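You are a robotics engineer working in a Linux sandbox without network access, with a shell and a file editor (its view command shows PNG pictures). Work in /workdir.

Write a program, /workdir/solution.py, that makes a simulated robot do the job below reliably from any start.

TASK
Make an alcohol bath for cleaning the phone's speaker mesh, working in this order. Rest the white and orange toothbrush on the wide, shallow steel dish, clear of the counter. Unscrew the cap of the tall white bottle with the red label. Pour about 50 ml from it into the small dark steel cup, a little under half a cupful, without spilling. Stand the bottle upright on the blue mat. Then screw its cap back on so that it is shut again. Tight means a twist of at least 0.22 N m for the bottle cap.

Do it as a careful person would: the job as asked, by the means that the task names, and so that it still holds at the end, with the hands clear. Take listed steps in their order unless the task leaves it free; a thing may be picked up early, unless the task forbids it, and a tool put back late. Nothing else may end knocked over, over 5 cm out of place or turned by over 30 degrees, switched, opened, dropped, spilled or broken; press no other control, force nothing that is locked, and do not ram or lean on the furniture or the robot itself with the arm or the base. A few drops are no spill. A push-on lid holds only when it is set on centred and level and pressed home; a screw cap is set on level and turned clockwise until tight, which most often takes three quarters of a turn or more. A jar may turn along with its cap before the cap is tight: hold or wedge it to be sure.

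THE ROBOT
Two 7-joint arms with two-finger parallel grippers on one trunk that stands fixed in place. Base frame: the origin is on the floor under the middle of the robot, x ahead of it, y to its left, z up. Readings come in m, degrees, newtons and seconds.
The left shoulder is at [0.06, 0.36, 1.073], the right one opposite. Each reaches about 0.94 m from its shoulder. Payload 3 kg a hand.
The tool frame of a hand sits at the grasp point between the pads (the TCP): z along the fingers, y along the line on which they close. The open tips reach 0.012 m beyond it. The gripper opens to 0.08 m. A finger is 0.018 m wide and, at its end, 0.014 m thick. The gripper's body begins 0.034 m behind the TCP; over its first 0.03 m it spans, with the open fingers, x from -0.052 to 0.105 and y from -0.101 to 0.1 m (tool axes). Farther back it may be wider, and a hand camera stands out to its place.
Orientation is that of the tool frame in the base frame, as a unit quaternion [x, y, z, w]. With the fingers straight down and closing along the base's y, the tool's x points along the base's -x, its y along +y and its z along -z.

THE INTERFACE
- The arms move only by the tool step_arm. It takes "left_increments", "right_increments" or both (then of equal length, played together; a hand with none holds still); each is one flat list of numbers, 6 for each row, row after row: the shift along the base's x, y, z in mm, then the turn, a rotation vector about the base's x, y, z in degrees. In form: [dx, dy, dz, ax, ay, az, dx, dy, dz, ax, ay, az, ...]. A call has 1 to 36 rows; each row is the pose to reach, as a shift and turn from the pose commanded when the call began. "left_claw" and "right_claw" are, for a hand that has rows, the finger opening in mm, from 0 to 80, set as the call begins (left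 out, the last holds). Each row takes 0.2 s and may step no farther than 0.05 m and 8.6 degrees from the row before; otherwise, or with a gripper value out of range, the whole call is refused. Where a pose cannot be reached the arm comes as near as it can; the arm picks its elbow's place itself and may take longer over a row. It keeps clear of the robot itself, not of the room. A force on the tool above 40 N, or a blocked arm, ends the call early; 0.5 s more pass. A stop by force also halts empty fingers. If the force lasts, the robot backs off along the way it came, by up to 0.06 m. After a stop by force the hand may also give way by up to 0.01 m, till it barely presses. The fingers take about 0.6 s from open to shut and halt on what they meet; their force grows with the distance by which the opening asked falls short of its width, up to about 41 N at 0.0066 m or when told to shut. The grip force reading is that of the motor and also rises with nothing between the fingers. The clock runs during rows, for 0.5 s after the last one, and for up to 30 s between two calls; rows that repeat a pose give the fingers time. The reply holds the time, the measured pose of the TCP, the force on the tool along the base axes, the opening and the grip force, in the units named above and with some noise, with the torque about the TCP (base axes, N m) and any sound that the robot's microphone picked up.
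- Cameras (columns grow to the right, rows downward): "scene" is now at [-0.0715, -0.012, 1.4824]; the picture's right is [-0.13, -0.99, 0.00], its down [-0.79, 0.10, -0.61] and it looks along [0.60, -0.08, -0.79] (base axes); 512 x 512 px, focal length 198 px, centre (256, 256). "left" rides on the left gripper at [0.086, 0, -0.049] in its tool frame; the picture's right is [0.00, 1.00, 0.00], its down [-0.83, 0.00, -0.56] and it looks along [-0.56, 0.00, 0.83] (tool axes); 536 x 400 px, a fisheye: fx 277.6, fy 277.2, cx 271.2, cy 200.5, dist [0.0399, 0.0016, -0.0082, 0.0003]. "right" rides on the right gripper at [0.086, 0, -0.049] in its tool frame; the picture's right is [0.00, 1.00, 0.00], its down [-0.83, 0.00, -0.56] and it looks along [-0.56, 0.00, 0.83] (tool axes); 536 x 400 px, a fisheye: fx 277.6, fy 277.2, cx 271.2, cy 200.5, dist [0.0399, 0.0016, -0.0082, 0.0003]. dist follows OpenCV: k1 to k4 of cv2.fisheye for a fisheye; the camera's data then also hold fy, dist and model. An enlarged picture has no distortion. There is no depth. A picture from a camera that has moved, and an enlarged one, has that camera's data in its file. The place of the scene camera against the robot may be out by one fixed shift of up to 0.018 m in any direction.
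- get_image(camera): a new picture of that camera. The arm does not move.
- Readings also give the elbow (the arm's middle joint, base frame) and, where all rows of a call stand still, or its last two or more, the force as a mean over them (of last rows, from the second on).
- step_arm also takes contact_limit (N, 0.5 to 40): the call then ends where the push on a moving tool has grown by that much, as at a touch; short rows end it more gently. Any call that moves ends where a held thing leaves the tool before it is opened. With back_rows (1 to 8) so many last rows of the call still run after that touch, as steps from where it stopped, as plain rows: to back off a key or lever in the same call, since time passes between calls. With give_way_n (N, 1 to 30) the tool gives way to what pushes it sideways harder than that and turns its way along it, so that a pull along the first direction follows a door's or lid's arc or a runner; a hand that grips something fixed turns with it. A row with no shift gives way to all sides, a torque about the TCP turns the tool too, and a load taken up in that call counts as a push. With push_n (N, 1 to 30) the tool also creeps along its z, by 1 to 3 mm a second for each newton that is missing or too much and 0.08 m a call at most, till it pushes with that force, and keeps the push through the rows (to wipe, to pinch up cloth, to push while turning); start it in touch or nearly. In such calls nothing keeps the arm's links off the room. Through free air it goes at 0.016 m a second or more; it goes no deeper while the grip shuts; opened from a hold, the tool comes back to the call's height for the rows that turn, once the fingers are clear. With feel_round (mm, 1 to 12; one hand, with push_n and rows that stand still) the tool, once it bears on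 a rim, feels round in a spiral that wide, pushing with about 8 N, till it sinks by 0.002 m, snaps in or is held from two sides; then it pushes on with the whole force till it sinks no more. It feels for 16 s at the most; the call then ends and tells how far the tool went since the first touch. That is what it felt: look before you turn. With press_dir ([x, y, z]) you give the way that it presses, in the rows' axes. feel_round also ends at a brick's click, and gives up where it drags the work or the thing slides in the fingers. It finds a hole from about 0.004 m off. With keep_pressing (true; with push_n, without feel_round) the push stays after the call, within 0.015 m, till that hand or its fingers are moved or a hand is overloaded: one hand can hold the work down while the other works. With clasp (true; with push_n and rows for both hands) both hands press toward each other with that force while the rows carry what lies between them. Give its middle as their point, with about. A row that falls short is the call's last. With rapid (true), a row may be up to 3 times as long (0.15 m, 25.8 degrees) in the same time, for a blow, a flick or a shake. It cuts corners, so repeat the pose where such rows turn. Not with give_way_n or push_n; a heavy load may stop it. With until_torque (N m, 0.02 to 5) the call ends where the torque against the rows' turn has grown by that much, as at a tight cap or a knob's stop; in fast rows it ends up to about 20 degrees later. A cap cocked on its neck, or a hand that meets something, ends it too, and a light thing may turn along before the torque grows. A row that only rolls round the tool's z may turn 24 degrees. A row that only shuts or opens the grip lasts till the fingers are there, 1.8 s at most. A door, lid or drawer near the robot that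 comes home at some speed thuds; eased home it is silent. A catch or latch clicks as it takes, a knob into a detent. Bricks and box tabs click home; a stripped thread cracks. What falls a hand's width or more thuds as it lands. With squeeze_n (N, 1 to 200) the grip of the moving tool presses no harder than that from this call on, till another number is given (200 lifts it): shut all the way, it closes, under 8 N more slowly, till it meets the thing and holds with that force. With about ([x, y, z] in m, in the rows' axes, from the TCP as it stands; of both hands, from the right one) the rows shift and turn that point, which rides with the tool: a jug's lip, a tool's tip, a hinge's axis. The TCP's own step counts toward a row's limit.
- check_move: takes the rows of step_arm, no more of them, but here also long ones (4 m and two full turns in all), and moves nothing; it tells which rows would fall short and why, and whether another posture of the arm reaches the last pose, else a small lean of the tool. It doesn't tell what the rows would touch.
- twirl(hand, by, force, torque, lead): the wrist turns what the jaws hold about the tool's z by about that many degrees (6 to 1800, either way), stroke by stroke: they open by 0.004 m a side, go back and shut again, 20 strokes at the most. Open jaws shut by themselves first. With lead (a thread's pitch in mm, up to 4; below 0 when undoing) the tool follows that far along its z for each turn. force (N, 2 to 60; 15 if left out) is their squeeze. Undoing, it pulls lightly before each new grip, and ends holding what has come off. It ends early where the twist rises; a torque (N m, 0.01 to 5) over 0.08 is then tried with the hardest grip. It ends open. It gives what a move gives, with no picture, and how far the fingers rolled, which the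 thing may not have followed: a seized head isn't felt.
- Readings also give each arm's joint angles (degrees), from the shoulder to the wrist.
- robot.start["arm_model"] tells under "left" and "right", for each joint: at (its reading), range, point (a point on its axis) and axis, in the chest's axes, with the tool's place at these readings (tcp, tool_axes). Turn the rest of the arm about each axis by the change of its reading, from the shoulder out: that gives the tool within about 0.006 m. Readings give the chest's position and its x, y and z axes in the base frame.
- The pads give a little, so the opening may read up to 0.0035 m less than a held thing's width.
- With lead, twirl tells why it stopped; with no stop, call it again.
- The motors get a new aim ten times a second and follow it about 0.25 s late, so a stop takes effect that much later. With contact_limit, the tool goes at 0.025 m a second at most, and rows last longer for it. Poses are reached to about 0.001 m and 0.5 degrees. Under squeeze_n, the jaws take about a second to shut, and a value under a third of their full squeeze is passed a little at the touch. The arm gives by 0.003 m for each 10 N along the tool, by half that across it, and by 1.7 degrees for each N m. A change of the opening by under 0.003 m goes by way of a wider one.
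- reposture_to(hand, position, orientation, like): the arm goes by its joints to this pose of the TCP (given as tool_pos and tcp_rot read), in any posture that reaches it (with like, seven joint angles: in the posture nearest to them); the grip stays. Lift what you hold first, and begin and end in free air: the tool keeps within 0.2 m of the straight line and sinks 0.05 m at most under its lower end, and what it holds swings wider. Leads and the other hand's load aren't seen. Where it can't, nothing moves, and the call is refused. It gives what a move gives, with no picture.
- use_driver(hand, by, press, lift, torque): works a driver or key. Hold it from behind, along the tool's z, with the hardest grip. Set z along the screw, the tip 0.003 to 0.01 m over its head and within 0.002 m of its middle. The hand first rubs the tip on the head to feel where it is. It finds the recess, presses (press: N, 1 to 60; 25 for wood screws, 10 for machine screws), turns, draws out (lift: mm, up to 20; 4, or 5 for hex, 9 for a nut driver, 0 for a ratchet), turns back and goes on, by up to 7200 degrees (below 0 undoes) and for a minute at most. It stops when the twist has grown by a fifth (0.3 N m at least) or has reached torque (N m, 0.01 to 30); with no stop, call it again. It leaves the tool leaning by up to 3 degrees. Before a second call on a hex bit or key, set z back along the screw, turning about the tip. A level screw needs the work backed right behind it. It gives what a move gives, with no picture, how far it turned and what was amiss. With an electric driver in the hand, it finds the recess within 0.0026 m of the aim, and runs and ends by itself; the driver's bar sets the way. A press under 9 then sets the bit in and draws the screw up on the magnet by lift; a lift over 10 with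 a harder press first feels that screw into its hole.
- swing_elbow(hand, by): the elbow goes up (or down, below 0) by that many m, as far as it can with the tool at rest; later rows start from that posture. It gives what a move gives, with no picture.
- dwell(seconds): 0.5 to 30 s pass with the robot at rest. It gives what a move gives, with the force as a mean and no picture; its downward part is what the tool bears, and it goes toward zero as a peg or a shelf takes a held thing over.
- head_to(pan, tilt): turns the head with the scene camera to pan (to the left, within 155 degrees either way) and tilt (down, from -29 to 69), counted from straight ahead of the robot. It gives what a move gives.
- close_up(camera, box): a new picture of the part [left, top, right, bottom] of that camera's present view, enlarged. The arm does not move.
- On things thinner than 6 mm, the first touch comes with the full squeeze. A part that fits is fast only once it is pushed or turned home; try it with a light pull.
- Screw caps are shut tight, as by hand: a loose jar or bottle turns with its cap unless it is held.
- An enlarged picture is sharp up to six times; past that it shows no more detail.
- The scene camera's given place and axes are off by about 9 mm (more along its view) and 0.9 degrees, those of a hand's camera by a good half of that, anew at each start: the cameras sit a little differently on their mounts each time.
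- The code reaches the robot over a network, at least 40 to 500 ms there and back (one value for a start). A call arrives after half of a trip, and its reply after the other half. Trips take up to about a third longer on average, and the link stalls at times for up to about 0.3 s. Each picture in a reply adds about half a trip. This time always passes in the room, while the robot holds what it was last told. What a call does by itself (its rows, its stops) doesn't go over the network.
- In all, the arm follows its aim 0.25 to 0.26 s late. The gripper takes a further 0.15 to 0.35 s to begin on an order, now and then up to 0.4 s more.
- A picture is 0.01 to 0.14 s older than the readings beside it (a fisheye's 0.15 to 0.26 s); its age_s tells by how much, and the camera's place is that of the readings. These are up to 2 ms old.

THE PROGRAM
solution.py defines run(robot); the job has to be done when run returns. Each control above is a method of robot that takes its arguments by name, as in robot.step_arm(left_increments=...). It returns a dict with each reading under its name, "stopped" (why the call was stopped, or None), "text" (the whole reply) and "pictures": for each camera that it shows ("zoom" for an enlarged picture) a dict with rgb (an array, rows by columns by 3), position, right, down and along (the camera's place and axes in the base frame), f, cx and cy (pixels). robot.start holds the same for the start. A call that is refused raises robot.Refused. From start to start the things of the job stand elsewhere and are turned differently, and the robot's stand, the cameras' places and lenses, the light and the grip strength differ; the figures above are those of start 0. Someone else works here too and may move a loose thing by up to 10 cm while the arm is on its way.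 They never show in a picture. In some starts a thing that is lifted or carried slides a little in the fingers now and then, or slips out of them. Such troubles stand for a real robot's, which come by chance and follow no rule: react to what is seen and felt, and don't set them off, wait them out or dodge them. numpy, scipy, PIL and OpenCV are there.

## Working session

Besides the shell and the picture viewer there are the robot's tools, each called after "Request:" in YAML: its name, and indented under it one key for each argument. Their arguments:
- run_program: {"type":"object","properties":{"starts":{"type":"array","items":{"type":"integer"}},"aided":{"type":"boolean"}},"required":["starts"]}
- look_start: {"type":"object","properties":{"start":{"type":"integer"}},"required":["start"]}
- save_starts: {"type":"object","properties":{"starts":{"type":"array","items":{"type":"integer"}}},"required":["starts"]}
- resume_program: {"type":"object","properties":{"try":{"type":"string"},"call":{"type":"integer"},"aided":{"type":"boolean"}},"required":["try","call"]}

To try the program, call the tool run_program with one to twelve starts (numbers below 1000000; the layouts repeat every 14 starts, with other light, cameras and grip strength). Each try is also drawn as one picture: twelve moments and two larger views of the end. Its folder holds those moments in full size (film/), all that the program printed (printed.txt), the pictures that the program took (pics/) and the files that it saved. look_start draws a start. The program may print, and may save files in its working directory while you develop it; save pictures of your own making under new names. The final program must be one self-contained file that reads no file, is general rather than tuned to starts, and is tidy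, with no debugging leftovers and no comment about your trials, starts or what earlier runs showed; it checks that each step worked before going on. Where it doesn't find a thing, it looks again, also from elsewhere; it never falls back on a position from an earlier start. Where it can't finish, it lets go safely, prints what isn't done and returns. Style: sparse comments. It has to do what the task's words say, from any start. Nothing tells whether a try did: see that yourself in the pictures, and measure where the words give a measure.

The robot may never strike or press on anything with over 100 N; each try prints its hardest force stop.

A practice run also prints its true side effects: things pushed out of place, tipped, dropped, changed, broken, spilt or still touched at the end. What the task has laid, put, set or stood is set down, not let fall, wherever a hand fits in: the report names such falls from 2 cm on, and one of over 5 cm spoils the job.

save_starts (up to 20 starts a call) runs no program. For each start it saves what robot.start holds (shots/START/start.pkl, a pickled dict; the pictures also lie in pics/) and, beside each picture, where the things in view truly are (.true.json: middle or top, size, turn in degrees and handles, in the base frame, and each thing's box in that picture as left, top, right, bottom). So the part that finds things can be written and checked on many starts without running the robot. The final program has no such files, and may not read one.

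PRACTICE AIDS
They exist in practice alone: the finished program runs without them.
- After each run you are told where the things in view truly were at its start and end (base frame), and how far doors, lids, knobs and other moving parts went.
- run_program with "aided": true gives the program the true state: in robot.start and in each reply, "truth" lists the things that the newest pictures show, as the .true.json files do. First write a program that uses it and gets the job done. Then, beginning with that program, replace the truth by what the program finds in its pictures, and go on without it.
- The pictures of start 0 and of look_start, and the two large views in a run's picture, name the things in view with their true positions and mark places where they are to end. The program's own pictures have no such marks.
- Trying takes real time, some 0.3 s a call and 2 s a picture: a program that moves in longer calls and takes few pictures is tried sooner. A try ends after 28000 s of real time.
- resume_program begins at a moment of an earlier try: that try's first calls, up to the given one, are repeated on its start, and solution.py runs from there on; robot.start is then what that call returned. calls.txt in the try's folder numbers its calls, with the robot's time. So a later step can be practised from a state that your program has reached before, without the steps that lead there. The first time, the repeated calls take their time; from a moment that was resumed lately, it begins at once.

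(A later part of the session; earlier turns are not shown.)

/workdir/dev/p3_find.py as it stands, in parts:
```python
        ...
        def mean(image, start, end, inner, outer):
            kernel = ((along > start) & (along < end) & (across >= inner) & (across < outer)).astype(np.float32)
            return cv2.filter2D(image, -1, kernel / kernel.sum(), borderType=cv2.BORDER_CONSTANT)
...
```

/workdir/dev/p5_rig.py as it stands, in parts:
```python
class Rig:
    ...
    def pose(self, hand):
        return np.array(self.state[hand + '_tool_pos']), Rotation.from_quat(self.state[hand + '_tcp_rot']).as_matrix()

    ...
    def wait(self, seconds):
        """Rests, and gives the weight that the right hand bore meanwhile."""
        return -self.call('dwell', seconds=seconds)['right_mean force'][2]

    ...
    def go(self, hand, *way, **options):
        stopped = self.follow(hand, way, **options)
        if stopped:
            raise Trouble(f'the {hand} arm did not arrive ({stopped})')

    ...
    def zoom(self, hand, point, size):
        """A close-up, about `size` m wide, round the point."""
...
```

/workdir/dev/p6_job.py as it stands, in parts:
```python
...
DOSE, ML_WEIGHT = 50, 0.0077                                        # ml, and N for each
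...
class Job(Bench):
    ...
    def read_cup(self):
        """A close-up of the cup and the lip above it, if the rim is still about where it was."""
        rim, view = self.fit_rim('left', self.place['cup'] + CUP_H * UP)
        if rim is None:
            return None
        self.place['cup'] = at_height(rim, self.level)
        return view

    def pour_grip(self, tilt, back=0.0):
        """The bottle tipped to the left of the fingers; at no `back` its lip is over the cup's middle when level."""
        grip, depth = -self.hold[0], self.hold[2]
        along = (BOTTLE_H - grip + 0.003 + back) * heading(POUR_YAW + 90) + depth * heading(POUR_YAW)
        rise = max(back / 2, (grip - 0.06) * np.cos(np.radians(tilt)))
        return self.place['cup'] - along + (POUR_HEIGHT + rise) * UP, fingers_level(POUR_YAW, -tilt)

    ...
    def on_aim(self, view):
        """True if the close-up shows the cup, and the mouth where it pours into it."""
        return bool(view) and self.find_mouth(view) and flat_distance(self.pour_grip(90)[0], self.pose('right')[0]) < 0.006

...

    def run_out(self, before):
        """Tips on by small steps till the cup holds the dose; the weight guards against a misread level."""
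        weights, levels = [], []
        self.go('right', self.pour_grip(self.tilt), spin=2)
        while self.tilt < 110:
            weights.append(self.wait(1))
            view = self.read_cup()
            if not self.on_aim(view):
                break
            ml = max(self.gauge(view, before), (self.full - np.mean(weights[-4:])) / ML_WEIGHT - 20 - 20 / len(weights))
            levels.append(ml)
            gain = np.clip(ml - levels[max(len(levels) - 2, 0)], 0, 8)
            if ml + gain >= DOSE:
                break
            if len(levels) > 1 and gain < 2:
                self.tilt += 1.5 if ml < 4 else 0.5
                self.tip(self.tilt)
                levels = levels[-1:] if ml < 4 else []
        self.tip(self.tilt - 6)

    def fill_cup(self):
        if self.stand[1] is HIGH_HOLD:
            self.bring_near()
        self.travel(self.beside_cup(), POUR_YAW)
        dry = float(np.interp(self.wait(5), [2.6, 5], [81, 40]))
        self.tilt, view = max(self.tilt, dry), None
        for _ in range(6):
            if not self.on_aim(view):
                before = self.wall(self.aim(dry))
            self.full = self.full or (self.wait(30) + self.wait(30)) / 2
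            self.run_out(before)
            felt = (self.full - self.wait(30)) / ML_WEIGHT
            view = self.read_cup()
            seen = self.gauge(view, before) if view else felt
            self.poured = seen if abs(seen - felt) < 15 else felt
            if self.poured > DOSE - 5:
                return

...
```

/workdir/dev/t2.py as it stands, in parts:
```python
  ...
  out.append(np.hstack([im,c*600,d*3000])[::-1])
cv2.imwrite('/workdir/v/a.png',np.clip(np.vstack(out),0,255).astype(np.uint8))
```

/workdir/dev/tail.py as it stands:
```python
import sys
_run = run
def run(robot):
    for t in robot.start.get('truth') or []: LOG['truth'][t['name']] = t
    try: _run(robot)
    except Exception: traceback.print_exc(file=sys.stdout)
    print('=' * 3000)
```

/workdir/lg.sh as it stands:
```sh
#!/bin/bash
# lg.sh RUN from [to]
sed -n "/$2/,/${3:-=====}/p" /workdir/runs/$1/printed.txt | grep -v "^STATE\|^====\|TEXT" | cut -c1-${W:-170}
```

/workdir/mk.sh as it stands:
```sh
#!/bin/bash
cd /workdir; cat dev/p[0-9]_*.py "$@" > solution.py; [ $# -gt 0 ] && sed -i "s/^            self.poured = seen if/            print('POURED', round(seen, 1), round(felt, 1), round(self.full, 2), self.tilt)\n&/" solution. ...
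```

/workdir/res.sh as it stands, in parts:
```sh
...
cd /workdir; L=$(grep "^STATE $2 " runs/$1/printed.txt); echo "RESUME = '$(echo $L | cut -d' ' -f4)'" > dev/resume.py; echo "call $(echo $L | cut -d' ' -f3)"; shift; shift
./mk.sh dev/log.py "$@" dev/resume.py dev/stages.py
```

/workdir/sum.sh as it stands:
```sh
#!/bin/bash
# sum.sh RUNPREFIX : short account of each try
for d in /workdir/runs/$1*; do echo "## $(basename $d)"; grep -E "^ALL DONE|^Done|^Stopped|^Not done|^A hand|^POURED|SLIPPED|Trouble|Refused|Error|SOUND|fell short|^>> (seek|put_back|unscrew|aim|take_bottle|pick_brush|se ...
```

View /workdir/runs/019_start101/film.png

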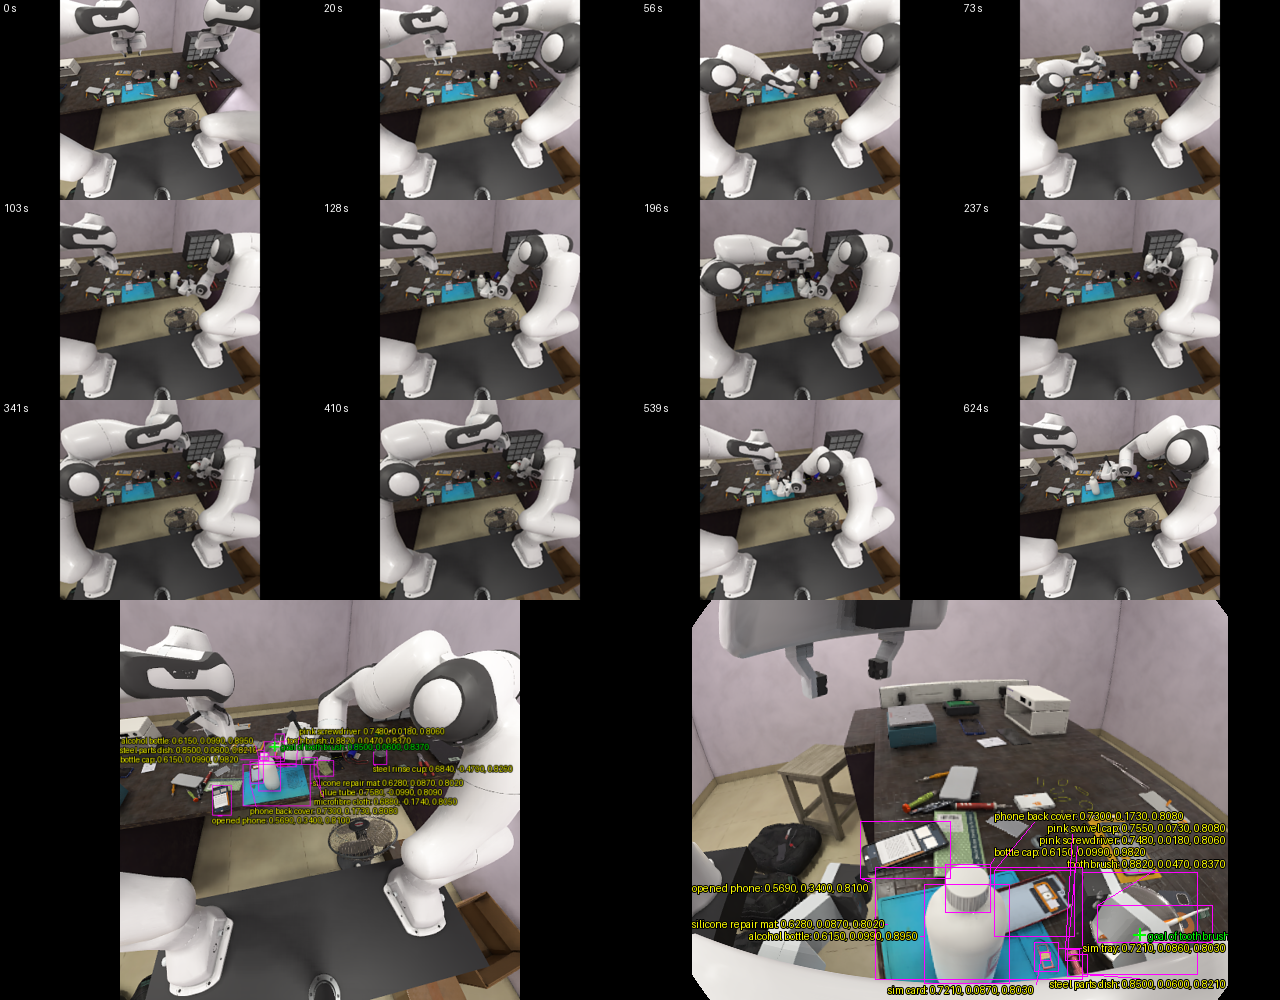

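```bash
cd /workdir && cat > dev/flow.py <<'EOF'
import re,glob,sys
for f in sorted(glob.glob(f'/workdir/runs/{sys.argv[1]}*/printed.txt')):
    out=[]
    for l in open(f):
        if l.startswith('>> tip ('): out.append('@'+str(float(l.split('(')[1].split(')')[0])))
        elif 'cup_volume' in l: out.append(str(round(float(l.split()[-1]))))
        elif l.startswith('POURED'): out.append('P('+l.split()[2]+')')
    s=' '.join(out); s=s[max(s.find('@87'),0):]
    print(f.split('/')[-2],s)
EOF
python3 dev/flow.py '01[789]'; W=150 ./lg.sh 019_start20 'POURED' '<< fill_cup' | grep -v find_ring | head -50
```

```text
017_start10 @87.0 2 @88.5 7 13 16 18 20 @89.0 23 24 @89.5 34 41 48 @83.5 50 P(48.1)
017_start11 @87.0 0 @88.5 9 13 16 16 @89.0 21 19 @89.5 30 40 43 44 @90.0 45 46 @90.5 56 @84.5 59 P(55.2)
017_start12 @87.0 0 @88.5 10 13 24 12 @89.0 24 42 @83.0 37 P(39.0) @89.0 39 40 @89.5 46 50 @83.5 51 P(42.9)
017_start13 
017_start4 @87.0 0 @88.5 10 7 @89.0 19 27 27 @89.5 43 38 @90.0 51 @84.0 53 P(48.7)
017_start9 @87.0 0 @88.5 7 18 22 30 22 @89.0 36 36 @89.5 39 41 43 @90.0 52 @84.0 55 P(52.6)
018_start13 @87.0 0 @88.5 9 33 33 @89.0 36 31 @89.5 43 46 @83.5 46 P(42.9)
018_start20 
018_start21 @87.0 0 @88.5 9 18 16 @89.0 19 27 30 22 @89.5 17 23 38 40 @90.0 44 46 @90.5 53 @84.5 56 P(52.6)
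018_start22 @87.0 0 @88.5 13 15 20 21 @89.0 31 33 @89.5 41 38 @90.0 43 53 @84.0 57 P(57.1)
018_start23 @87.0 0 @88.5 6 14 12 @89.0 16 19 29 27 @89.5 33 39 40 @90.0 52 @84.0 52 P(55.8)
018_start24 @87.0 0 @88.5 2 7 12 11 @89.0 13 20 22 @89.5 24 20 @90.0 41 52 @84.0 55 P(49.4)
018_start25 @87.0 1 @88.5 11 24 36 32 @89.0 41 42 @89.5 45 46 @90.0 53 @84.0 54 P(55.8)
018_start26 @87.0 0 @88.5 8 14 11 @89.0 10 12 @89.5 29 11 @90.0 12 57 @84.0 43 P(53.9) 46 49 @84.0 49 P(50.0)
019_start100 @87.0 0 @88.5 12 20 31 27 @89.0 40 39 @89.5 42 44 @90.0 48 50 @84.0 51 P(42.9)
019_start101 @87.0 0 @88.5 10 29 19 @89.0 24 12 @89.5 9 28 67 @83.5 42 P(44.2) 42 42 @90.0 48 51 @84.0 53 P(49.4)
019_start102 @87.0 0 @88.5 5 16 17 @89.0 30 25 @89.5 39 37 @90.0 43 55 @84.0 57 P(58.4)
019_start103 @87.0 0 @88.5 12 9 @89.0 21 31 37 40 41 @89.5 45 47 @90.0 51 @84.0 52 P(44.8)
019_start104 @87.0 0 @88.5 7 9 16 14 @89.0 22 24 40 42 43 @89.5 46 48 @90.0 50 51 @84.0 52 P(44.2)
019_start105 @87.0 0 @88.5 2 @90.0 24 41 48 @84.0 46 P(52.6)
019_start106 @87.0 0 @88.5 9 12 17 27 24 @89.0 23 35 31 @89.5 44 48 @83.5 50 P(48.1)
019_start20 @87.0 0 @88.5 3 10 15 15 @89.0 26 27 @89.5 35 43 @83.5 45 P(35.1) 45 45 @90.0 23 47 61 @84.0 62 P(61.0)
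POURED 44.6 35.1 2.39 89.5
>> find_mouth (<<run_path>.View object at 0x7f819ea2c830>)
<< find_mouth True
>> run_out (arr)
144 372s step_arm r [0.6276, -0.4439, 0.9203] q [-2, 27, -25, 133, 118, 90, -64] F [-0.3, 0.8, -2.1] w 0.0715 
145 dwell 1 [0.17, -0.12, -2.21] [-0.11, -0.26, 0.05]
>> find_mouth (<<run_path>.View object at 0x7f819ea2c9e0>)
<< find_mouth True
   [146] cup_volume 44.5772
147 dwell 1 [-0.01, -0.03, -1.93] [0.08, -0.12, -0.07]
>> find_mouth (<<run_path>.View object at 0x7f819ea2c710>)
<< find_mouth True
   [148] cup_volume 44.5772
>> tip (90.0000)
149 377s step_arm r [0.6278, -0.4439, 0.9205] q [-1, 27, -25, 133, 118, 90, -66] F [0.3, 0.0, -3.6] w 0.0715 
<< tip None
150 dwell 1 [0.12, -0.11, -2.09] [0.04, -0.24, -0.15]
>> find_mouth (<<run_path>.View object at 0x7f819ea2c950>)
<< find_mouth True
   [151] cup_volume 22.6898
152 dwell 1 [0.03, -0.06, -2.06] [-0.07, 0.01, -0.04]
>> find_mouth (<<run_path>.View object at 0x7f819ea2c9e0>)
<< find_mouth True
   [153] cup_volume 47.0656
154 dwell 1 [-0.21, 0.19, -2.0] [0.04, -0.19, -0.06]
>> find_mouth (<<run_path>.View object at 0x7f819ea2c710>)
<< find_mouth True
   [155] cup_volume 60.9561
>> tip (84.0000)
156 383s step_arm r [0.6278, -0.4443, 0.9224] q [-2, 27, -25, 133, 118, 90, -59] F [-0.7, 0.3, -2.4] w 0.0715 
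<< tip None
<< run_out None
157 dwell 30 [0.01, 0.03, -1.92] [0.05, 0.02, -0.02]
   [158] cup_volume 61.5957
POURED 61.6 61.0 2.39 90.0
<< fill_cup None
```

```bash
cd /workdir && python3 - <<'EOF'
s=open('dev/p6_job.py').read()
a=s.index('    def run_out('); b=s.index('    def fill_cup(')
s=s[:a]+'''    def run_out(self, before):
        """Tips on by ever smaller steps, each once the level is at rest; the weight guards against a misread level."""
        weights, levels = [], []
        self.go('right', self.pour_grip(self.tilt), spin=2)
        while self.tilt < 110:
            weights.append(self.wait(1))
            view = self.read_cup()
            if not self.on_aim(view):
                break
            felt = (self.full - np.mean(weights[-6:])) / ML_WEIGHT
            levels.append(max(self.gauge(view, before), felt - 15 - 30 / len(weights)))
            lack = DOSE - levels[-1]
            if lack < 1.5:
                break
            count = 2 if max(levels) < 1 else 3
            if len(levels) > 9 or len(levels) >= count and np.ptp(levels[-count:]) < 2.6:
                if lack < 4:
                    break
                reached = np.degrees(np.arccos(self.pose('right')[1][2, 0]))
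                self.tilt, levels = max(self.tilt, reached) + np.clip(lack / 33, 0.2, 1.5), []
                self.tip(self.tilt)
        self.tip(self.tilt - 6)

'''+s[b:]
open('dev/p6_job.py','w').write(s)
s=open('dev/log.py').read()
s+='''
_tip = Job.tip
def tip(self, t):
    _tip(self, t); print('   REACHED', round(float(np.degrees(np.arccos(self.pose('right')[1][2, 0]))), 2))
Job.tip = tip
_gauge = Job.gauge
def gauge(self, *a):
    print('   AT', round(float(np.degrees(np.arccos(self.pose('right')[1][2, 0]))), 2)); return _gauge(self, *a)
Job.gauge = gauge
'''
open('dev/log.py','w').write(s)
EOF
cat > dev/flow.py <<'EOF'
import re,glob,sys
for f in sorted(glob.glob(f'/workdir/runs/{sys.argv[1]}*/printed.txt')):
    out=[]; at=None
    for l in open(f):
        if l.startswith('>> tip ('): out.append('@%.2f'%float(l.split('(')[1].split(')')[0])); at=None
        elif l.startswith('   AT'):
            a=float(l.split()[1])
            if at is None or abs(a-at)>0.1: out.append(f'[{a}]'); at=a
        elif 'cup_volume' in l: out.append(str(round(float(l.split()[-1]))))
        elif l.startswith('POURED'): out.append('P('+l.split()[2]+')')
    s=' '.join(out); m=re.search('@8[67]',s); s=s[m.start() if m else 0:]
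    print(f.split('/')[-2],s)
EOF
./mk.sh dev/log.py dev/tail.py
```

```text
1407 solution.py
```

Request:
run_program:
  starts: [107,108,109,110]
  aided: true

```text
start 107: the program ran to its end; ended at 566 s after 237 calls; force stops 0; side effects: none; picture: runs/020_start107/film.png
truly, at the start (base frame, m): toothbrush middle [0.556, 0.033, 0.809], turned -113.0 degrees; steel parts dish middle [0.85, 0.11, 0.821], turned -90.0 degrees; alcohol bottle middle [0.571, -0.182, 0.893], turned 39.0 degrees; steel rinse cup middle [0.588, -0.412, 0.826], turned -75.0 degrees; silicone repair mat middle [0.628, 0.137, 0.802], turned -90.0 degrees; bottle cap middle [0.571, -0.182, 0.98], turned 39.0 degrees; pry pick middle [0.621, 0.243, 0.802], turned -80.0 degrees; sim tray middle [0.721, 0.136, 0.803], turned -100.0 degrees; phone back cover middle [0.73, 0.223, 0.808], turned 94.0 degrees; pink swivel cap middle [0.755, 0.123, 0.808], turned to -0.0 degrees (shut 0.0, open 360.0); pink screwdriver middle [0.748, 0.068, 0.806], turned 83.0 degrees; main board middle [0.6, -0.53, 0.801], turned -78.0 degrees; red lead middle [0.726, -0.298, 0.805]; opened phone middle [0.569, 0.39, 0.811], turned -80.0 degrees; used display pouch middle [0.668, 0.387, 0.806], turned 169.0 degrees; black wrapper middle [0.687, -0.199, 0.8]
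truly, at the end (base frame, m): toothbrush middle [0.875, 0.095, 0.835], turned 164.0 degrees; steel parts dish middle [0.85, 0.11, 0.821], turned -90.0 degrees; alcohol bottle middle [0.624, 0.135, 0.895], turned 74.0 degrees; steel rinse cup middle [0.588, -0.412, 0.826], turned -75.0 degrees; silicone repair mat middle [0.628, 0.137, 0.802], turned -90.0 degrees; bottle cap middle [0.624, 0.135, 0.982], turned -130.0 degrees; sim tray middle [0.721, 0.136, 0.803], turned -100.0 degrees; pink screwdriver middle [0.748, 0.068, 0.806], turned 83.0 degrees; sim card middle [0.721, 0.137, 0.803], turned -101.0 degrees; pink swivel cap middle [0.755, 0.123, 0.808], turned to 0.0 degrees (shut 0.0, open 360.0); glue tube middle [0.758, -0.049, 0.809], turned -165.0 degrees; pry pick middle [0.621, 0.243, 0.802], turned -80.0 degrees; tape roll middle [0.808, 0.004, 0.816], turned -31.0 degrees; phone back cover middle [0.73, 0.223, 0.808], turned 94.0 degrees; microfibre cloth middle [0.688, -0.124, 0.805]; opened phone middle [0.569, 0.39, 0.81], turned -80.0 degrees
truly, parts that move: pink swivel cap turns from 0 (shut) to 360 (open) degrees: -0 at the start, -0 to -0 on the way, 0 at the end
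================================================================================================================================================================================================================================================================================================================================================================================================================================================================================================================================================================================================================================================================================================================================================================================================================================================================================================================================================================================================================================================================================================================================================================================================================================================================================================================================================================================================================================================================================================================================================================================================================================================================================================================================================================================================================================================================================================================================================================================================================================================================================================================================================================================================================================================================================================================================================================================================================================================================================================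===================================================================================================

start 108: the program ran to its end; ended at 554 s after 221 calls; force stops 0; side effects: none; picture: runs/020_start108/film.png
truly, at the start (base frame, m): toothbrush middle [0.556, 0.033, 0.809], turned -113.0 degrees; steel parts dish middle [0.85, 0.11, 0.821], turned -90.0 degrees; alcohol bottle middle [0.597, -0.227, 0.893], turned 112.0 degrees; steel rinse cup middle [0.538, -0.451, 0.826], turned 113.0 degrees; silicone repair mat middle [0.628, 0.137, 0.802], turned -90.0 degrees; bottle cap middle [0.597, -0.227, 0.98], turned 112.0 degrees; speaker mesh middle [0.538, -0.451, 0.805], turned 113.0 degrees; main board middle [0.6, -0.53, 0.801], turned -78.0 degrees; red lead middle [0.726, -0.298, 0.805]; black wrapper middle [0.687, -0.199, 0.8]; battery pack middle [0.776, -0.326, 0.815], turned -37.0 degrees; microfibre cloth middle [0.688, -0.124, 0.805]; old battery middle [0.74, -0.132, 0.802], turned -124.0 degrees
truly, at the end (base frame, m): toothbrush middle [0.875, 0.096, 0.835], turned 162.0 degrees; steel parts dish middle [0.85, 0.11, 0.821], turned -90.0 degrees; alcohol bottle middle [0.627, 0.131, 0.895], turned 143.0 degrees; steel rinse cup middle [0.538, -0.451, 0.826], turned 113.0 degrees; silicone repair mat middle [0.628, 0.137, 0.802], turned -90.0 degrees; bottle cap middle [0.627, 0.131, 0.982], turned -58.0 degrees; sim tray middle [0.721, 0.136, 0.803], turned -100.0 degrees; pink screwdriver middle [0.748, 0.068, 0.806], turned 83.0 degrees; sim card middle [0.721, 0.137, 0.803], turned -101.0 degrees; pink swivel cap middle [0.755, 0.123, 0.808], turned to -0.0 degrees (shut 0.0, open 360.0); glue tube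 middle [0.758, -0.049, 0.809], turned -165.0 degrees; pry pick middle [0.621, 0.243, 0.802], turned -80.0 degrees; tape roll middle [0.808, 0.004, 0.816], turned -31.0 degrees; phone back cover middle [0.73, 0.224, 0.808], turned 94.0 degrees; microfibre cloth middle [0.688, -0.124, 0.805]; old battery middle [0.74, -0.132, 0.802], turned -124.0 degrees
truly, parts that move: pink swivel cap turns from 0 (shut) to 360 (open) degrees: -0 at the start, -0 to -0 on the way, -0 at the end
====================================================================================================================================================================================================================================================================================================================================================================================================================================================================================================================================================================================================================================================================================================================================================================================================================================================================================================================================================================================================================================================================================================================================================================================================================================================================================================================================================================================================================================================================================================================================================================================================================================================================================================================================================================================================================================================================================================================================================================================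===============================================================================================================================================================================================================================================================================================================================================================================================================================================================================================================================================================================================================

start 109: the program ran to its end; ended at 620 s after 275 calls; force stops 0; side effects: none; picture: runs/020_start109/film.png
truly, at the start (base frame, m): toothbrush middle [0.506, -0.017, 0.809], turned -113.0 degrees; steel parts dish middle [0.8, 0.06, 0.821], turned -90.0 degrees; alcohol bottle middle [0.549, -0.292, 0.893], turned -131.0 degrees; steel rinse cup middle [0.655, -0.516, 0.826], turned 70.0 degrees; silicone repair mat middle [0.578, 0.087, 0.802], turned -90.0 degrees; bottle cap middle [0.549, -0.292, 0.98], turned -131.0 degrees; red lead middle [0.676, -0.348, 0.805]; pry pick middle [0.571, 0.193, 0.802], turned -80.0 degrees; black wrapper middle [0.637, -0.249, 0.8]; battery pack middle [0.726, -0.376, 0.815], turned -37.0 degrees
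truly, at the end (base frame, m): toothbrush middle [0.831, 0.046, 0.836], turned 160.0 degrees; steel parts dish middle [0.8, 0.06, 0.821], turned -90.0 degrees; alcohol bottle middle [0.569, 0.077, 0.895], turned -94.0 degrees; steel rinse cup middle [0.655, -0.516, 0.826], turned 70.0 degrees; silicone repair mat middle [0.578, 0.087, 0.802], turned -90.0 degrees; bottle cap middle [0.569, 0.077, 0.982], turned 64.0 degrees; sim tray middle [0.672, 0.086, 0.803], turned -99.0 degrees; pink screwdriver middle [0.698, 0.018, 0.806], turned 83.0 degrees; sim card middle [0.671, 0.087, 0.803], turned -101.0 degrees; pink swivel cap middle [0.705, 0.073, 0.808], turned to 0.0 degrees (shut 0.0, open 360.0); glue tube middle [0.708, -0.099, 0.809], turned -165.0 degrees; pry pick middle [0.572, 0.193, 0.802], turned -80.0 degrees; tape roll middle [0.758, -0.046, 0.816], turned -31.0 degrees; microfibre cloth middle [0.638, -0.174, 0.805]; phone back cover middle [0.68, 0.173, 0.808], turned 94.0 degrees; opened phone middle [0.519, 0.34, 0.81], turned -80.0 degrees
truly, parts that move: pink swivel cap turns from 0 (shut) to 360 (open) degrees: -0 at the start, -0 to -0 on the way, 0 at the end; third left small parts cabinet drawer slides from 0 (shut) to 125 (open) mm: 0 at the start, 0 to 0 on the way, 0 at the end; second left small parts cabinet drawer slides from 0 (shut) to 125 (open) mm: 0 at the start, 0 to 0 on the way, 0 at the end
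================================================================================================================================================================================================================================================================================================================================================================================================================================================================================================================================================================================================================================================================================================================================================================================================================================================================================================================================================================================================================================================================================================================================================================================================================================================================================================================================================================================================================================================================================================================================================================================================================================================================================================================================================================================================================================================================================================================================================================================================================================================================================================================================================================================================================================================================================================================================================================================================================================================================================================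===================================================================================================

start 110: the program ran to its end; ended at 637 s after 255 calls; force stops 0; side effects: spilled 10 ml or g; something was spilt; picture: runs/020_start110/film.png
truly, at the start (base frame, m): toothbrush middle [0.506, 0.033, 0.809], turned -113.0 degrees; steel parts dish middle [0.8, 0.11, 0.821], turned -90.0 degrees; alcohol bottle middle [0.517, -0.193, 0.893], turned -111.0 degrees; steel rinse cup middle [0.59, -0.432, 0.826], turned 87.0 degrees; silicone repair mat middle [0.578, 0.137, 0.802], turned -90.0 degrees; bottle cap middle [0.517, -0.193, 0.98], turned -111.0 degrees; pry pick middle [0.571, 0.243, 0.802], turned -80.0 degrees; sim tray middle [0.671, 0.136, 0.803], turned -100.0 degrees; phone back cover middle [0.68, 0.223, 0.808], turned 94.0 degrees; pink swivel cap middle [0.705, 0.123, 0.808], turned to -0.0 degrees (shut 0.0, open 360.0); pink screwdriver middle [0.698, 0.068, 0.806], turned 83.0 degrees; opened phone middle [0.519, 0.39, 0.811], turned -80.0 degrees; used display pouch middle [0.618, 0.387, 0.806], turned 169.0 degrees; tape roll middle [0.758, 0.004, 0.816], turned -31.0 degrees
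truly, at the end (base frame, m): toothbrush middle [0.836, 0.097, 0.837], turned 164.0 degrees; steel parts dish middle [0.8, 0.11, 0.821], turned -90.0 degrees; alcohol bottle middle [0.578, 0.138, 0.895], turned -80.0 degrees; steel rinse cup middle [0.59, -0.432, 0.826], turned 87.0 degrees; silicone repair mat middle [0.578, 0.137, 0.802], turned -90.0 degrees; bottle cap middle [0.578, 0.138, 0.982], turned -108.0 degrees; sim tray middle [0.671, 0.136, 0.803], turned -100.0 degrees; pink screwdriver middle [0.698, 0.068, 0.806], turned 83.0 degrees; sim card middle [0.671, 0.137, 0.803], turned -101.0 degrees; pink swivel cap middle [0.705, 0.123, 0.808], turned to -0.0 degrees (shut 0.0, open 360.0); glue tube middle [0.708, -0.049, 0.809], turned -165.0 degrees; pry pick middle [0.571, 0.243, 0.802], turned -80.0 degrees; tape roll middle [0.758, 0.004, 0.816], turned -31.0 degrees; phone back cover middle [0.68, 0.223, 0.808], turned 94.0 degrees; microfibre cloth middle [0.638, -0.124, 0.805]; opened phone middle [0.519, 0.39, 0.81], turned -80.0 degrees
truly, parts that move: pink swivel cap turns from 0 (shut) to 360 (open) degrees: -0 at the start, -0 to -0 on the way, -0 at the end
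================================================================================================================================================================================================================================================================================================================================================================================================================================================================================================================================================================================================================================================================================================================================================================================================================================================================================================================================================================================================================================================================================================================================================================================================================================================================================================================================================================================================================================================================================================================================================================================================================================================================================================================================================================================================================================================================================================================================================================================================================================================================================================================================================================================================================================================================================================================================================================================================================================================================================================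===================================================================================================
```

```bash
cd /workdir; ./sum.sh 020; python3 dev/flow.py 020
```

```text
## 020_start107
pick_brush;put_brush;take_bottle;unscrew; -271.0 off;aim (81.0000);POURED 49.6 45.5 2.39 89.60289555363637;seat_cap; sank; 252.0 tight;Done: the cup holds about 50 ml.;
75/75 
## 020_start108
pick_brush;put_brush;take_bottle;unscrew; -271.0 off;aim (81.0000);POURED 54.6 48.1 2.4 89.16184729560513;seat_cap; sank; 232.0 tight;Done: the cup holds about 55 ml.;
115/114 66/115 76/75 72/75 76/75 
## 020_start109
pick_brush;put_brush;take_bottle;unscrew; -271.0 off; SLIPPED the bottle kept sliding in the fingers;put_back;aim (81.0000);POURED 28.7 29.2 2.4 88.81699539080442;POURED 57.8 47.4 2.4 89.90754159822043;seat_cap; sank; 232.0 tight;Done: the cup holds about 58 ml.;
74/75 75/125 125/126 76/76 
## 020_start110
pick_brush;put_brush;take_bottle;unscrew; -441.0 off;aim (81.0000);POURED 54.6 59.7 2.4 89.9807378714748; SLIPPED the bottle kept sliding in the fingers;put_back;seat_cap; 232.0 tight;Done: the cup holds about 55 ml.;
73/75 77/76 82/82 74/76 
020_start107 @87.19 [87.1] 0 0 @88.69 [88.62] 12 14 16 17 19 21 24 30 24 20 @89.60 [89.81] 37 42 49 @83.60 [83.69] 50 P(45.5)
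020_start108 @87.66 [87.06] 0 0 @89.16 [89.46] 30 28 39 43 46 54 @83.16 [83.29] 55 P(48.1)
020_start109 @87.34 [87.28] 1 0 1 @88.82 [88.69] 6 12 42 46 103 @82.82 [83.33] 29 P(29.2) [88.48] 29 30 30 @89.43 [89.24] 37 34 34 34 @89.91 [90.25] 46 46 53 @83.91 [83.69] 58 P(47.4)
020_start110 @87.30 [87.28] 0 0 @88.80 [88.76] 8 13 10 10 46 11 12 11 @89.98 [90.29] 43 12 13 30 53 @83.98 [83.88] 55 P(59.7)
```

```bash
cd /workdir && W=150 ./lg.sh 020_start110 '>> aim' '<< fill_cup' | grep -v "find_mouth\|<< tip\|<< wait" | head -170
```

```text
>> aim (81.0000)
>> tip_up ()
>> watch_cup ()
   TRUE bottle cap [0.541, -0.242, 1.156] tilt 27
109 271s step_arm l [0.54, -0.2404, 1.161] q [22, 29, 35, 80, -6, 50, -22] F [-0.4, 0.6, 0.1] w 0.032 
   [110] find_ring ([ 0.5899 -0.4314  0.8524],0.9833)
<< watch_cup True
>> carry ([ 0.6812 -0.5402  0.8624],40)
   TRUE alcohol bottle [0.681, -0.539, 0.957] tilt 1
111 273s step_arm r [0.6755, -0.5439, 0.9397] q [-21, 33, -14, 116, 108, 86, 32] F [-0.9, -0.5, -3.0] w 0.0719 
113 dwell 1 [0.07, -0.08, -2.58] [-0.04, 0.09, 0.06]
   [114] fit_grip ([-0.075  0.     0.007],0.7320)
   GRIP 0.075 true 0.076 depth 0.007 true 0.007
<< carry None
   [115] find_ring ([ 0.5898 -0.4315  0.8524],0.9833)
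   TRUE alcohol bottle [0.667, -0.521, 0.938] tilt 69
116 282s step_arm r [0.671, -0.5383, 0.9314] q [-18, 34, -16, 117, 110, 88, -37] F [-0.1, -0.1, -3.1] w 0.0719 
118 dwell 1 [0.06, -0.19, -2.36] [0.21, 0.13, 0.1]
   [119] fit_grip ([-0.079  0.     0.008],0.3742)
   GRIP 0.075 true 0.076 depth 0.007 true 0.008
   [120] find_ring ([ 0.6126 -0.4575  0.9699],0.9833)
   [121] find_ring ([ 0.5898 -0.4315  0.8524],0.9833)
   TRUE alcohol bottle [0.652, -0.5, 0.925] tilt 81
122 289s step_arm r [0.6554, -0.5198, 0.922] q [-17, 32, -16, 121, 110, 88, -52] F [0.3, 0.0, -2.6] w 0.0718 
   TRUE alcohol bottle [0.651, -0.501, 0.926] tilt 81
123 290s step_arm r [0.6542, -0.5207, 0.9238] q [-18, 32, -16, 121, 110, 89, -52] F [0.4, 0.2, -1.7] w 0.0718 
124 292s step_arm r [0.6548, -0.5204, 0.9226] q [-18, 32, -16, 121, 110, 89, -52] F [-0.7, -0.7, -1.8] w 0.0718 
125 293s step_arm r [0.6548, -0.5202, 0.9245] q [-17, 32, -16, 121, 110, 88, -52] F [0.2, 0.1, -2.2] w 0.0718 
   [126] find_ring ([ 0.5899 -0.4315  0.8524],0.9833)
   [126] find_ring ([ 0.5936 -0.4315  0.9419],1.0000)
<< aim <<run_path>.View object at 0x7ff25962c950>
127 dwell 30 [0.02, 0.03, -2.39] [0.01, -0.02, -0.02]
128 dwell 30 [-0.07, 0.01, -2.41] [-0.01, 0.0, 0.02]
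>> run_out (arr)
   TRUE alcohol bottle [0.651, -0.504, 0.926] tilt 81
129 357s step_arm r [0.6547, -0.5227, 0.923] q [-18, 32, -16, 121, 110, 89, -52] F [0.4, -0.6, -2.6] w 0.0718 
130 dwell 1 [-0.03, 0.23, -2.47] [0.0, 0.13, -0.01]
   [131] find_ring ([ 0.5898 -0.4316  0.8524],0.9917)
   [131] find_ring ([ 0.5933 -0.4345  0.9403],1.0000)
   AT 80.78
   [131] cup_volume 0.0000
132 dwell 1 [0.03, -0.03, -2.51] [0.27, -0.27, -0.08]
   [133] find_ring ([ 0.5899 -0.4316  0.8524],0.9917)
   [133] find_ring ([ 0.5933 -0.4345  0.9403],1.0000)
   AT 80.78
   [133] cup_volume 0.0000
>> tip (82.5000)
   TRUE alcohol bottle [0.65, -0.505, 0.925] tilt 83
134 362s step_arm r [0.6529, -0.524, 0.9231] q [-18, 32, -16, 122, 110, 88, -54] F [0.5, 0.0, -3.3] w 0.0718 
   REACHED 82.7
135 dwell 1 [0.14, -0.1, -2.58] [-0.09, -0.16, 0.0]
   [136] find_ring ([ 0.5898 -0.4315  0.8524],0.9917)
   [136] find_ring ([ 0.5918 -0.4344  0.9368],1.0000)
   AT 82.7
   [136] cup_volume 0.0000
137 dwell 1 [-0.03, 0.27, -2.62] [0.02, -0.28, -0.21]
   [138] find_ring ([ 0.5898 -0.4316  0.8524],0.9833)
   [138] find_ring ([ 0.5918 -0.4346  0.9368],1.0000)
   AT 82.7
   [138] cup_volume 0.0000
>> tip (84.1976)
   TRUE alcohol bottle [0.651, -0.504, 0.924] tilt 84
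139 368s step_arm r [0.654, -0.5235, 0.9215] q [-18, 33, -16, 121, 110, 89, -55] F [-0.8, 0.7, -2.5] w 0.0718 
   REACHED 84.1
140 dwell 1 [0.0, 0.03, -2.3] [-0.32, 0.04, -0.13]
   [141] find_ring ([ 0.5898 -0.4315  0.8524],0.9833)
   [141] find_ring ([ 0.5918 -0.4338  0.9328],1.0000)
   AT 84.1
   [141] cup_volume 0.0000
142 dwell 1 [0.0, -0.05, -2.47] [-0.07, 0.01, 0.06]
   [143] find_ring ([ 0.5899 -0.4315  0.8524],0.9833)
   [143] find_ring ([ 0.5919 -0.4339  0.9328],1.0000)
   AT 84.1
   [143] cup_volume 0.0000
>> tip (85.6976)
   TRUE alcohol bottle [0.65, -0.505, 0.923] tilt 86
144 374s step_arm r [0.6538, -0.5241, 0.9211] q [-18, 32, -16, 121, 111, 89, -57] F [-0.7, -1.0, -3.0] w 0.0718 
   REACHED 85.87
145 dwell 1 [-0.22, 0.01, -2.33] [0.03, -0.01, 0.06]
   [146] find_ring ([ 0.5898 -0.4315  0.8524],0.9833)
   [146] find_ring ([ 0.5923 -0.4338  0.9291],1.0000)
   AT 85.8
   [146] cup_volume 0.0000
147 dwell 1 [-0.06, -0.21, -2.46] [0.04, 0.15, 0.1]
   [148] find_ring ([ 0.5899 -0.4316  0.8524],0.9917)
   [148] find_ring ([ 0.5923 -0.4338  0.9291],1.0000)
   AT 85.8
   [148] cup_volume 0.0000
>> tip (87.2966)
149 379s step_arm r [0.6538, -0.5252, 0.9215] q [-18, 33, -17, 121, 110, 89, -58] F [0.6, 0.5, -2.3] w 0.0718 
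   REACHED 87.28
150 dwell 1 [0.05, 0.09, -2.54] [0.25, -0.04, -0.16]
   [151] find_ring ([ 0.5898 -0.4315  0.8524],0.9833)
   [151] find_ring ([ 0.5914 -0.4356  0.9266],1.0000)
   AT 87.28
   [151] cup_volume 0.0000
152 dwell 1 [0.17, 0.04, -2.56] [0.23, -0.12, -0.11]
   [153] find_ring ([ 0.5898 -0.4315  0.8524],0.9833)
   [153] find_ring ([ 0.5914 -0.4355  0.9266],1.0000)
   AT 87.28
   [153] cup_volume 0.0000
>> tip (88.7966)
   TRUE alcohol bottle [0.652, -0.504, 0.922] tilt 89
154 385s step_arm r [0.6551, -0.5235, 0.9209] q [-17, 32, -17, 121, 111, 89, -60] F [0.6, 0.3, -2.0] w 0.0718 
   REACHED 88.76
155 dwell 1 [0.19, -0.01, -2.58] [-0.01, 0.09, -0.11]
   [156] find_ring ([ 0.5899 -0.4316  0.8524],0.9833)
   [156] find_ring ([ 0.5934 -0.4332  0.9233],1.0000)
   AT 88.76
   [156] cup_volume 8.0239
157 dwell 1 [-0.11, 0.08, -2.38] [0.05, 0.15, 0.19]
   [158] find_ring ([ 0.5898 -0.4315  0.8524],0.9917)
   [158] find_ring ([ 0.5934 -0.4331  0.9233],1.0000)
   AT 88.76
   [158] cup_volume 12.6698
159 dwell 1 [0.0, 0.1, -2.4] [0.16, 0.06, -0.17]
   [160] find_ring ([ 0.5898 -0.4315  0.8524],0.9917)
   [160] find_ring ([ 0.5934 -0.4331  0.9233],1.0000)
   AT 88.76
   [160] cup_volume 9.7609
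161 dwell 1 [0.15, 0.08, -2.23] [0.01, 0.12, -0.22]
   [162] find_ring ([ 0.5899 -0.4316  0.8524],0.9667)
   [162] find_ring ([ 0.5934 -0.4332  0.9233],1.0000)
   AT 88.76
   [162] cup_volume 9.7609
163 dwell 1 [0.28, 0.14, -2.35] [0.13, 0.02, 0.02]
   [164] find_ring ([ 0.5899 -0.4316  0.8524],0.9667)
   [164] find_ring ([ 0.5934 -0.4332  0.9233],1.0000)
   AT 88.76
   [164] cup_volume 46.4425
165 dwell 1 [0.13, 0.05, -2.07] [0.12, 0.29, -0.22]
   [166] find_ring ([ 0.5899 -0.4315  0.8524],0.9917)
   [166] find_ring ([ 0.5934 -0.4331  0.9233],1.0000)
   AT 88.76
   [166] cup_volume 10.9224
167 dwell 1 [0.16, 0.27, -2.48] [0.19, 0.0, -0.24]
   [168] find_ring ([ 0.5898 -0.4315  0.8524],0.9917)
   [168] find_ring ([ 0.5934 -0.4331  0.9233],1.0000)
   AT 88.76
   [168] cup_volume 11.5042
169 dwell 1 [-0.03, -0.1, -2.28] [0.03, -0.08, 0.25]
   [170] find_ring ([ 0.5899 -0.4316  0.8524],0.9833)
   [170] find_ring ([ 0.5934 -0.4333  0.9233],1.0000)
   AT 88.76
   [170] cup_volume 10.9224
>> tip (89.9807)
   TRUE alcohol bottle [0.65, -0.503, 0.921] tilt 90
171 404s step_arm r [0.6533, -0.523, 0.921] q [-17, 32, -17, 121, 110, 89, -62] F [0.6, -0.8, -1.9] w 0.0718 
   REACHED 90.33
172 dwell 1 [0.11, -0.04, -1.94] [0.09, 0.09, -0.12]
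   [173] find_ring ([ 0.5898 -0.4316  0.8524],0.9833)
   [173] find_ring ([ 0.5911 -0.4328  0.9205],1.0000)
   AT 90.29
   [173] cup_volume 43.3372
174 dwell 1 [0.14, -0.08, -2.05] [-0.03, -0.11, -0.22]
   [175] find_ring ([ 0.5898 -0.4315  0.8524],0.9917)
   [175] find_ring ([ 0.591  -0.4327  0.9206],1.0000)
   AT 90.29
   [175] cup_volume 12.0866
176 dwell 1 [0.06, -0.02, -1.96] [0.02, 0.11, -0.13]
   [177] find_ring ([ 0.5899 -0.4315  0.8524],0.9917)
   [177] find_ring ([ 0.5911 -0.4327  0.9206],1.0000)
   AT 90.29
   [177] cup_volume 13.2537
178 dwell 1 [0.03, 0.03, -1.86] [-0.07, 0.21, -0.01]
   [179] find_ring ([ 0.5898 -0.4316  0.8524],0.8583)
   [179] find_ring ([ 0.5911 -0.4326  0.9206],1.0000)
   AT 90.29
   [179] cup_volume 29.8843
180 dwell 1 [-0.08, -0.13, -1.99] [0.08, -0.25, -0.06]
```

```bash
cd /workdir && ls runs/020_start110/pics/*zoom.png | sed 's/.*\///' | tr '\n' ' '; python3 - <<'EOF'
import cv2,glob,numpy as np
fs=sorted(glob.glob('/workdir/runs/020_start110/pics/*zoom.png'))
fs=fs[-20:-4]
ims=[]
for f in fs:
    im=cv2.imread(f); h,w=im.shape[:2]; im=im[int(h*.08):int(h*.92),int(w*.2):int(w*.8)]; im=cv2.resize(im,(240,336),interpolation=cv2.INTER_AREA)
    im=(255*(im/255.)**0.7).astype(np.uint8)
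    cv2.putText(im,f[-12:-9],(3,14),0,0.5,(0,255,255),1); ims.append(im)
ims+=[ims[0]*0]*(-len(ims)%6)
cv2.imwrite('/workdir/v/a.png',np.vstack([np.hstack(ims[i:i+6]) for i in range(0,len(ims),6)]))
EOF
```

```text
021_zoom.png 053_zoom.png 093_zoom.png 097_zoom.png 104_zoom.png 108_zoom.png 137_zoom.png 142_zoom.png 148_zoom.png 149_zoom.png 154_zoom.png 161_zoom.png 163_zoom.png 166_zoom.png 168_zoom.png 171_zoom.png 173_zoom.png 177_zoom.png 179_zoom.png 182_zoom.png 184_zoom.png 187_zoom.png 189_zoom.png 191_zoom.png 193_zoom.png 196_zoom.png 198_zoom.png 200_zoom.png 202_zoom.png 205_zoom.png 207_zoom.png 209_zoom.png 211_zoom.png 213_zoom.png 217_zoom.png 269_zoom.png 273_zoom.png 286_zoom.png 289_zoom.png 
```

View /workdir/v/a.png

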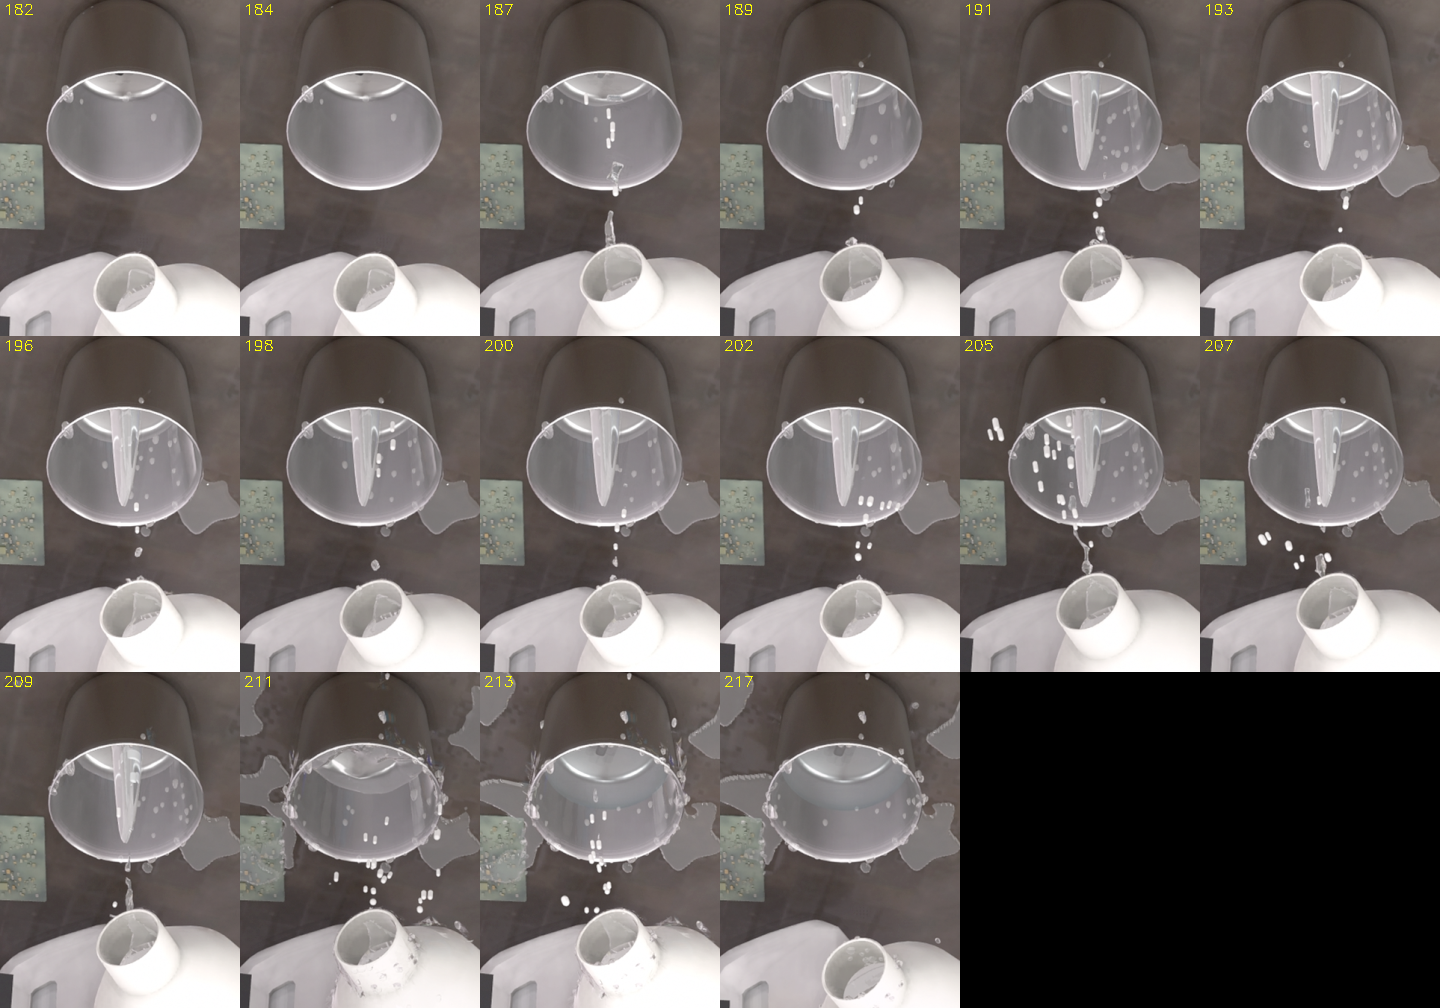

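```bash
cd /workdir && cat > dev/pourfilm.py <<'EOF'
import cv2,glob,numpy as np,sys
rows=[]; N=int(sys.argv[1])
for run in sys.argv[2:]:
    fs=sorted(glob.glob(f'/workdir/runs/{run}/pics/*zoom.png'))[:-4][-N:]
    ims=[]
    for f in fs:
        im=cv2.imread(f); h,w=im.shape[:2]; im=im[int(h*.08):int(h*.8),int(w*.22):int(w*.78)][::-1,::-1]; im=cv2.resize(im,(1500//N,int(1500//N*1.28)),interpolation=cv2.INTER_AREA)
        im=(255*(im/255.)**0.7).astype(np.uint8)
        cv2.putText(im,f[-12:-9],(3,12),0,0.4,(0,255,255),1); ims.append(im)
    cv2.putText(ims[0],run,(3,26),0,0.4,(0,255,0),1)
    rows.append(np.hstack(ims))
cv2.imwrite('/workdir/v/a.png',np.vstack(rows))
EOF
python3 dev/pourfilm.py 12 020_start107 020_start108 019_start101 018_start26 019_start102 019_start105 019_start20
```

```text
(no output)
```

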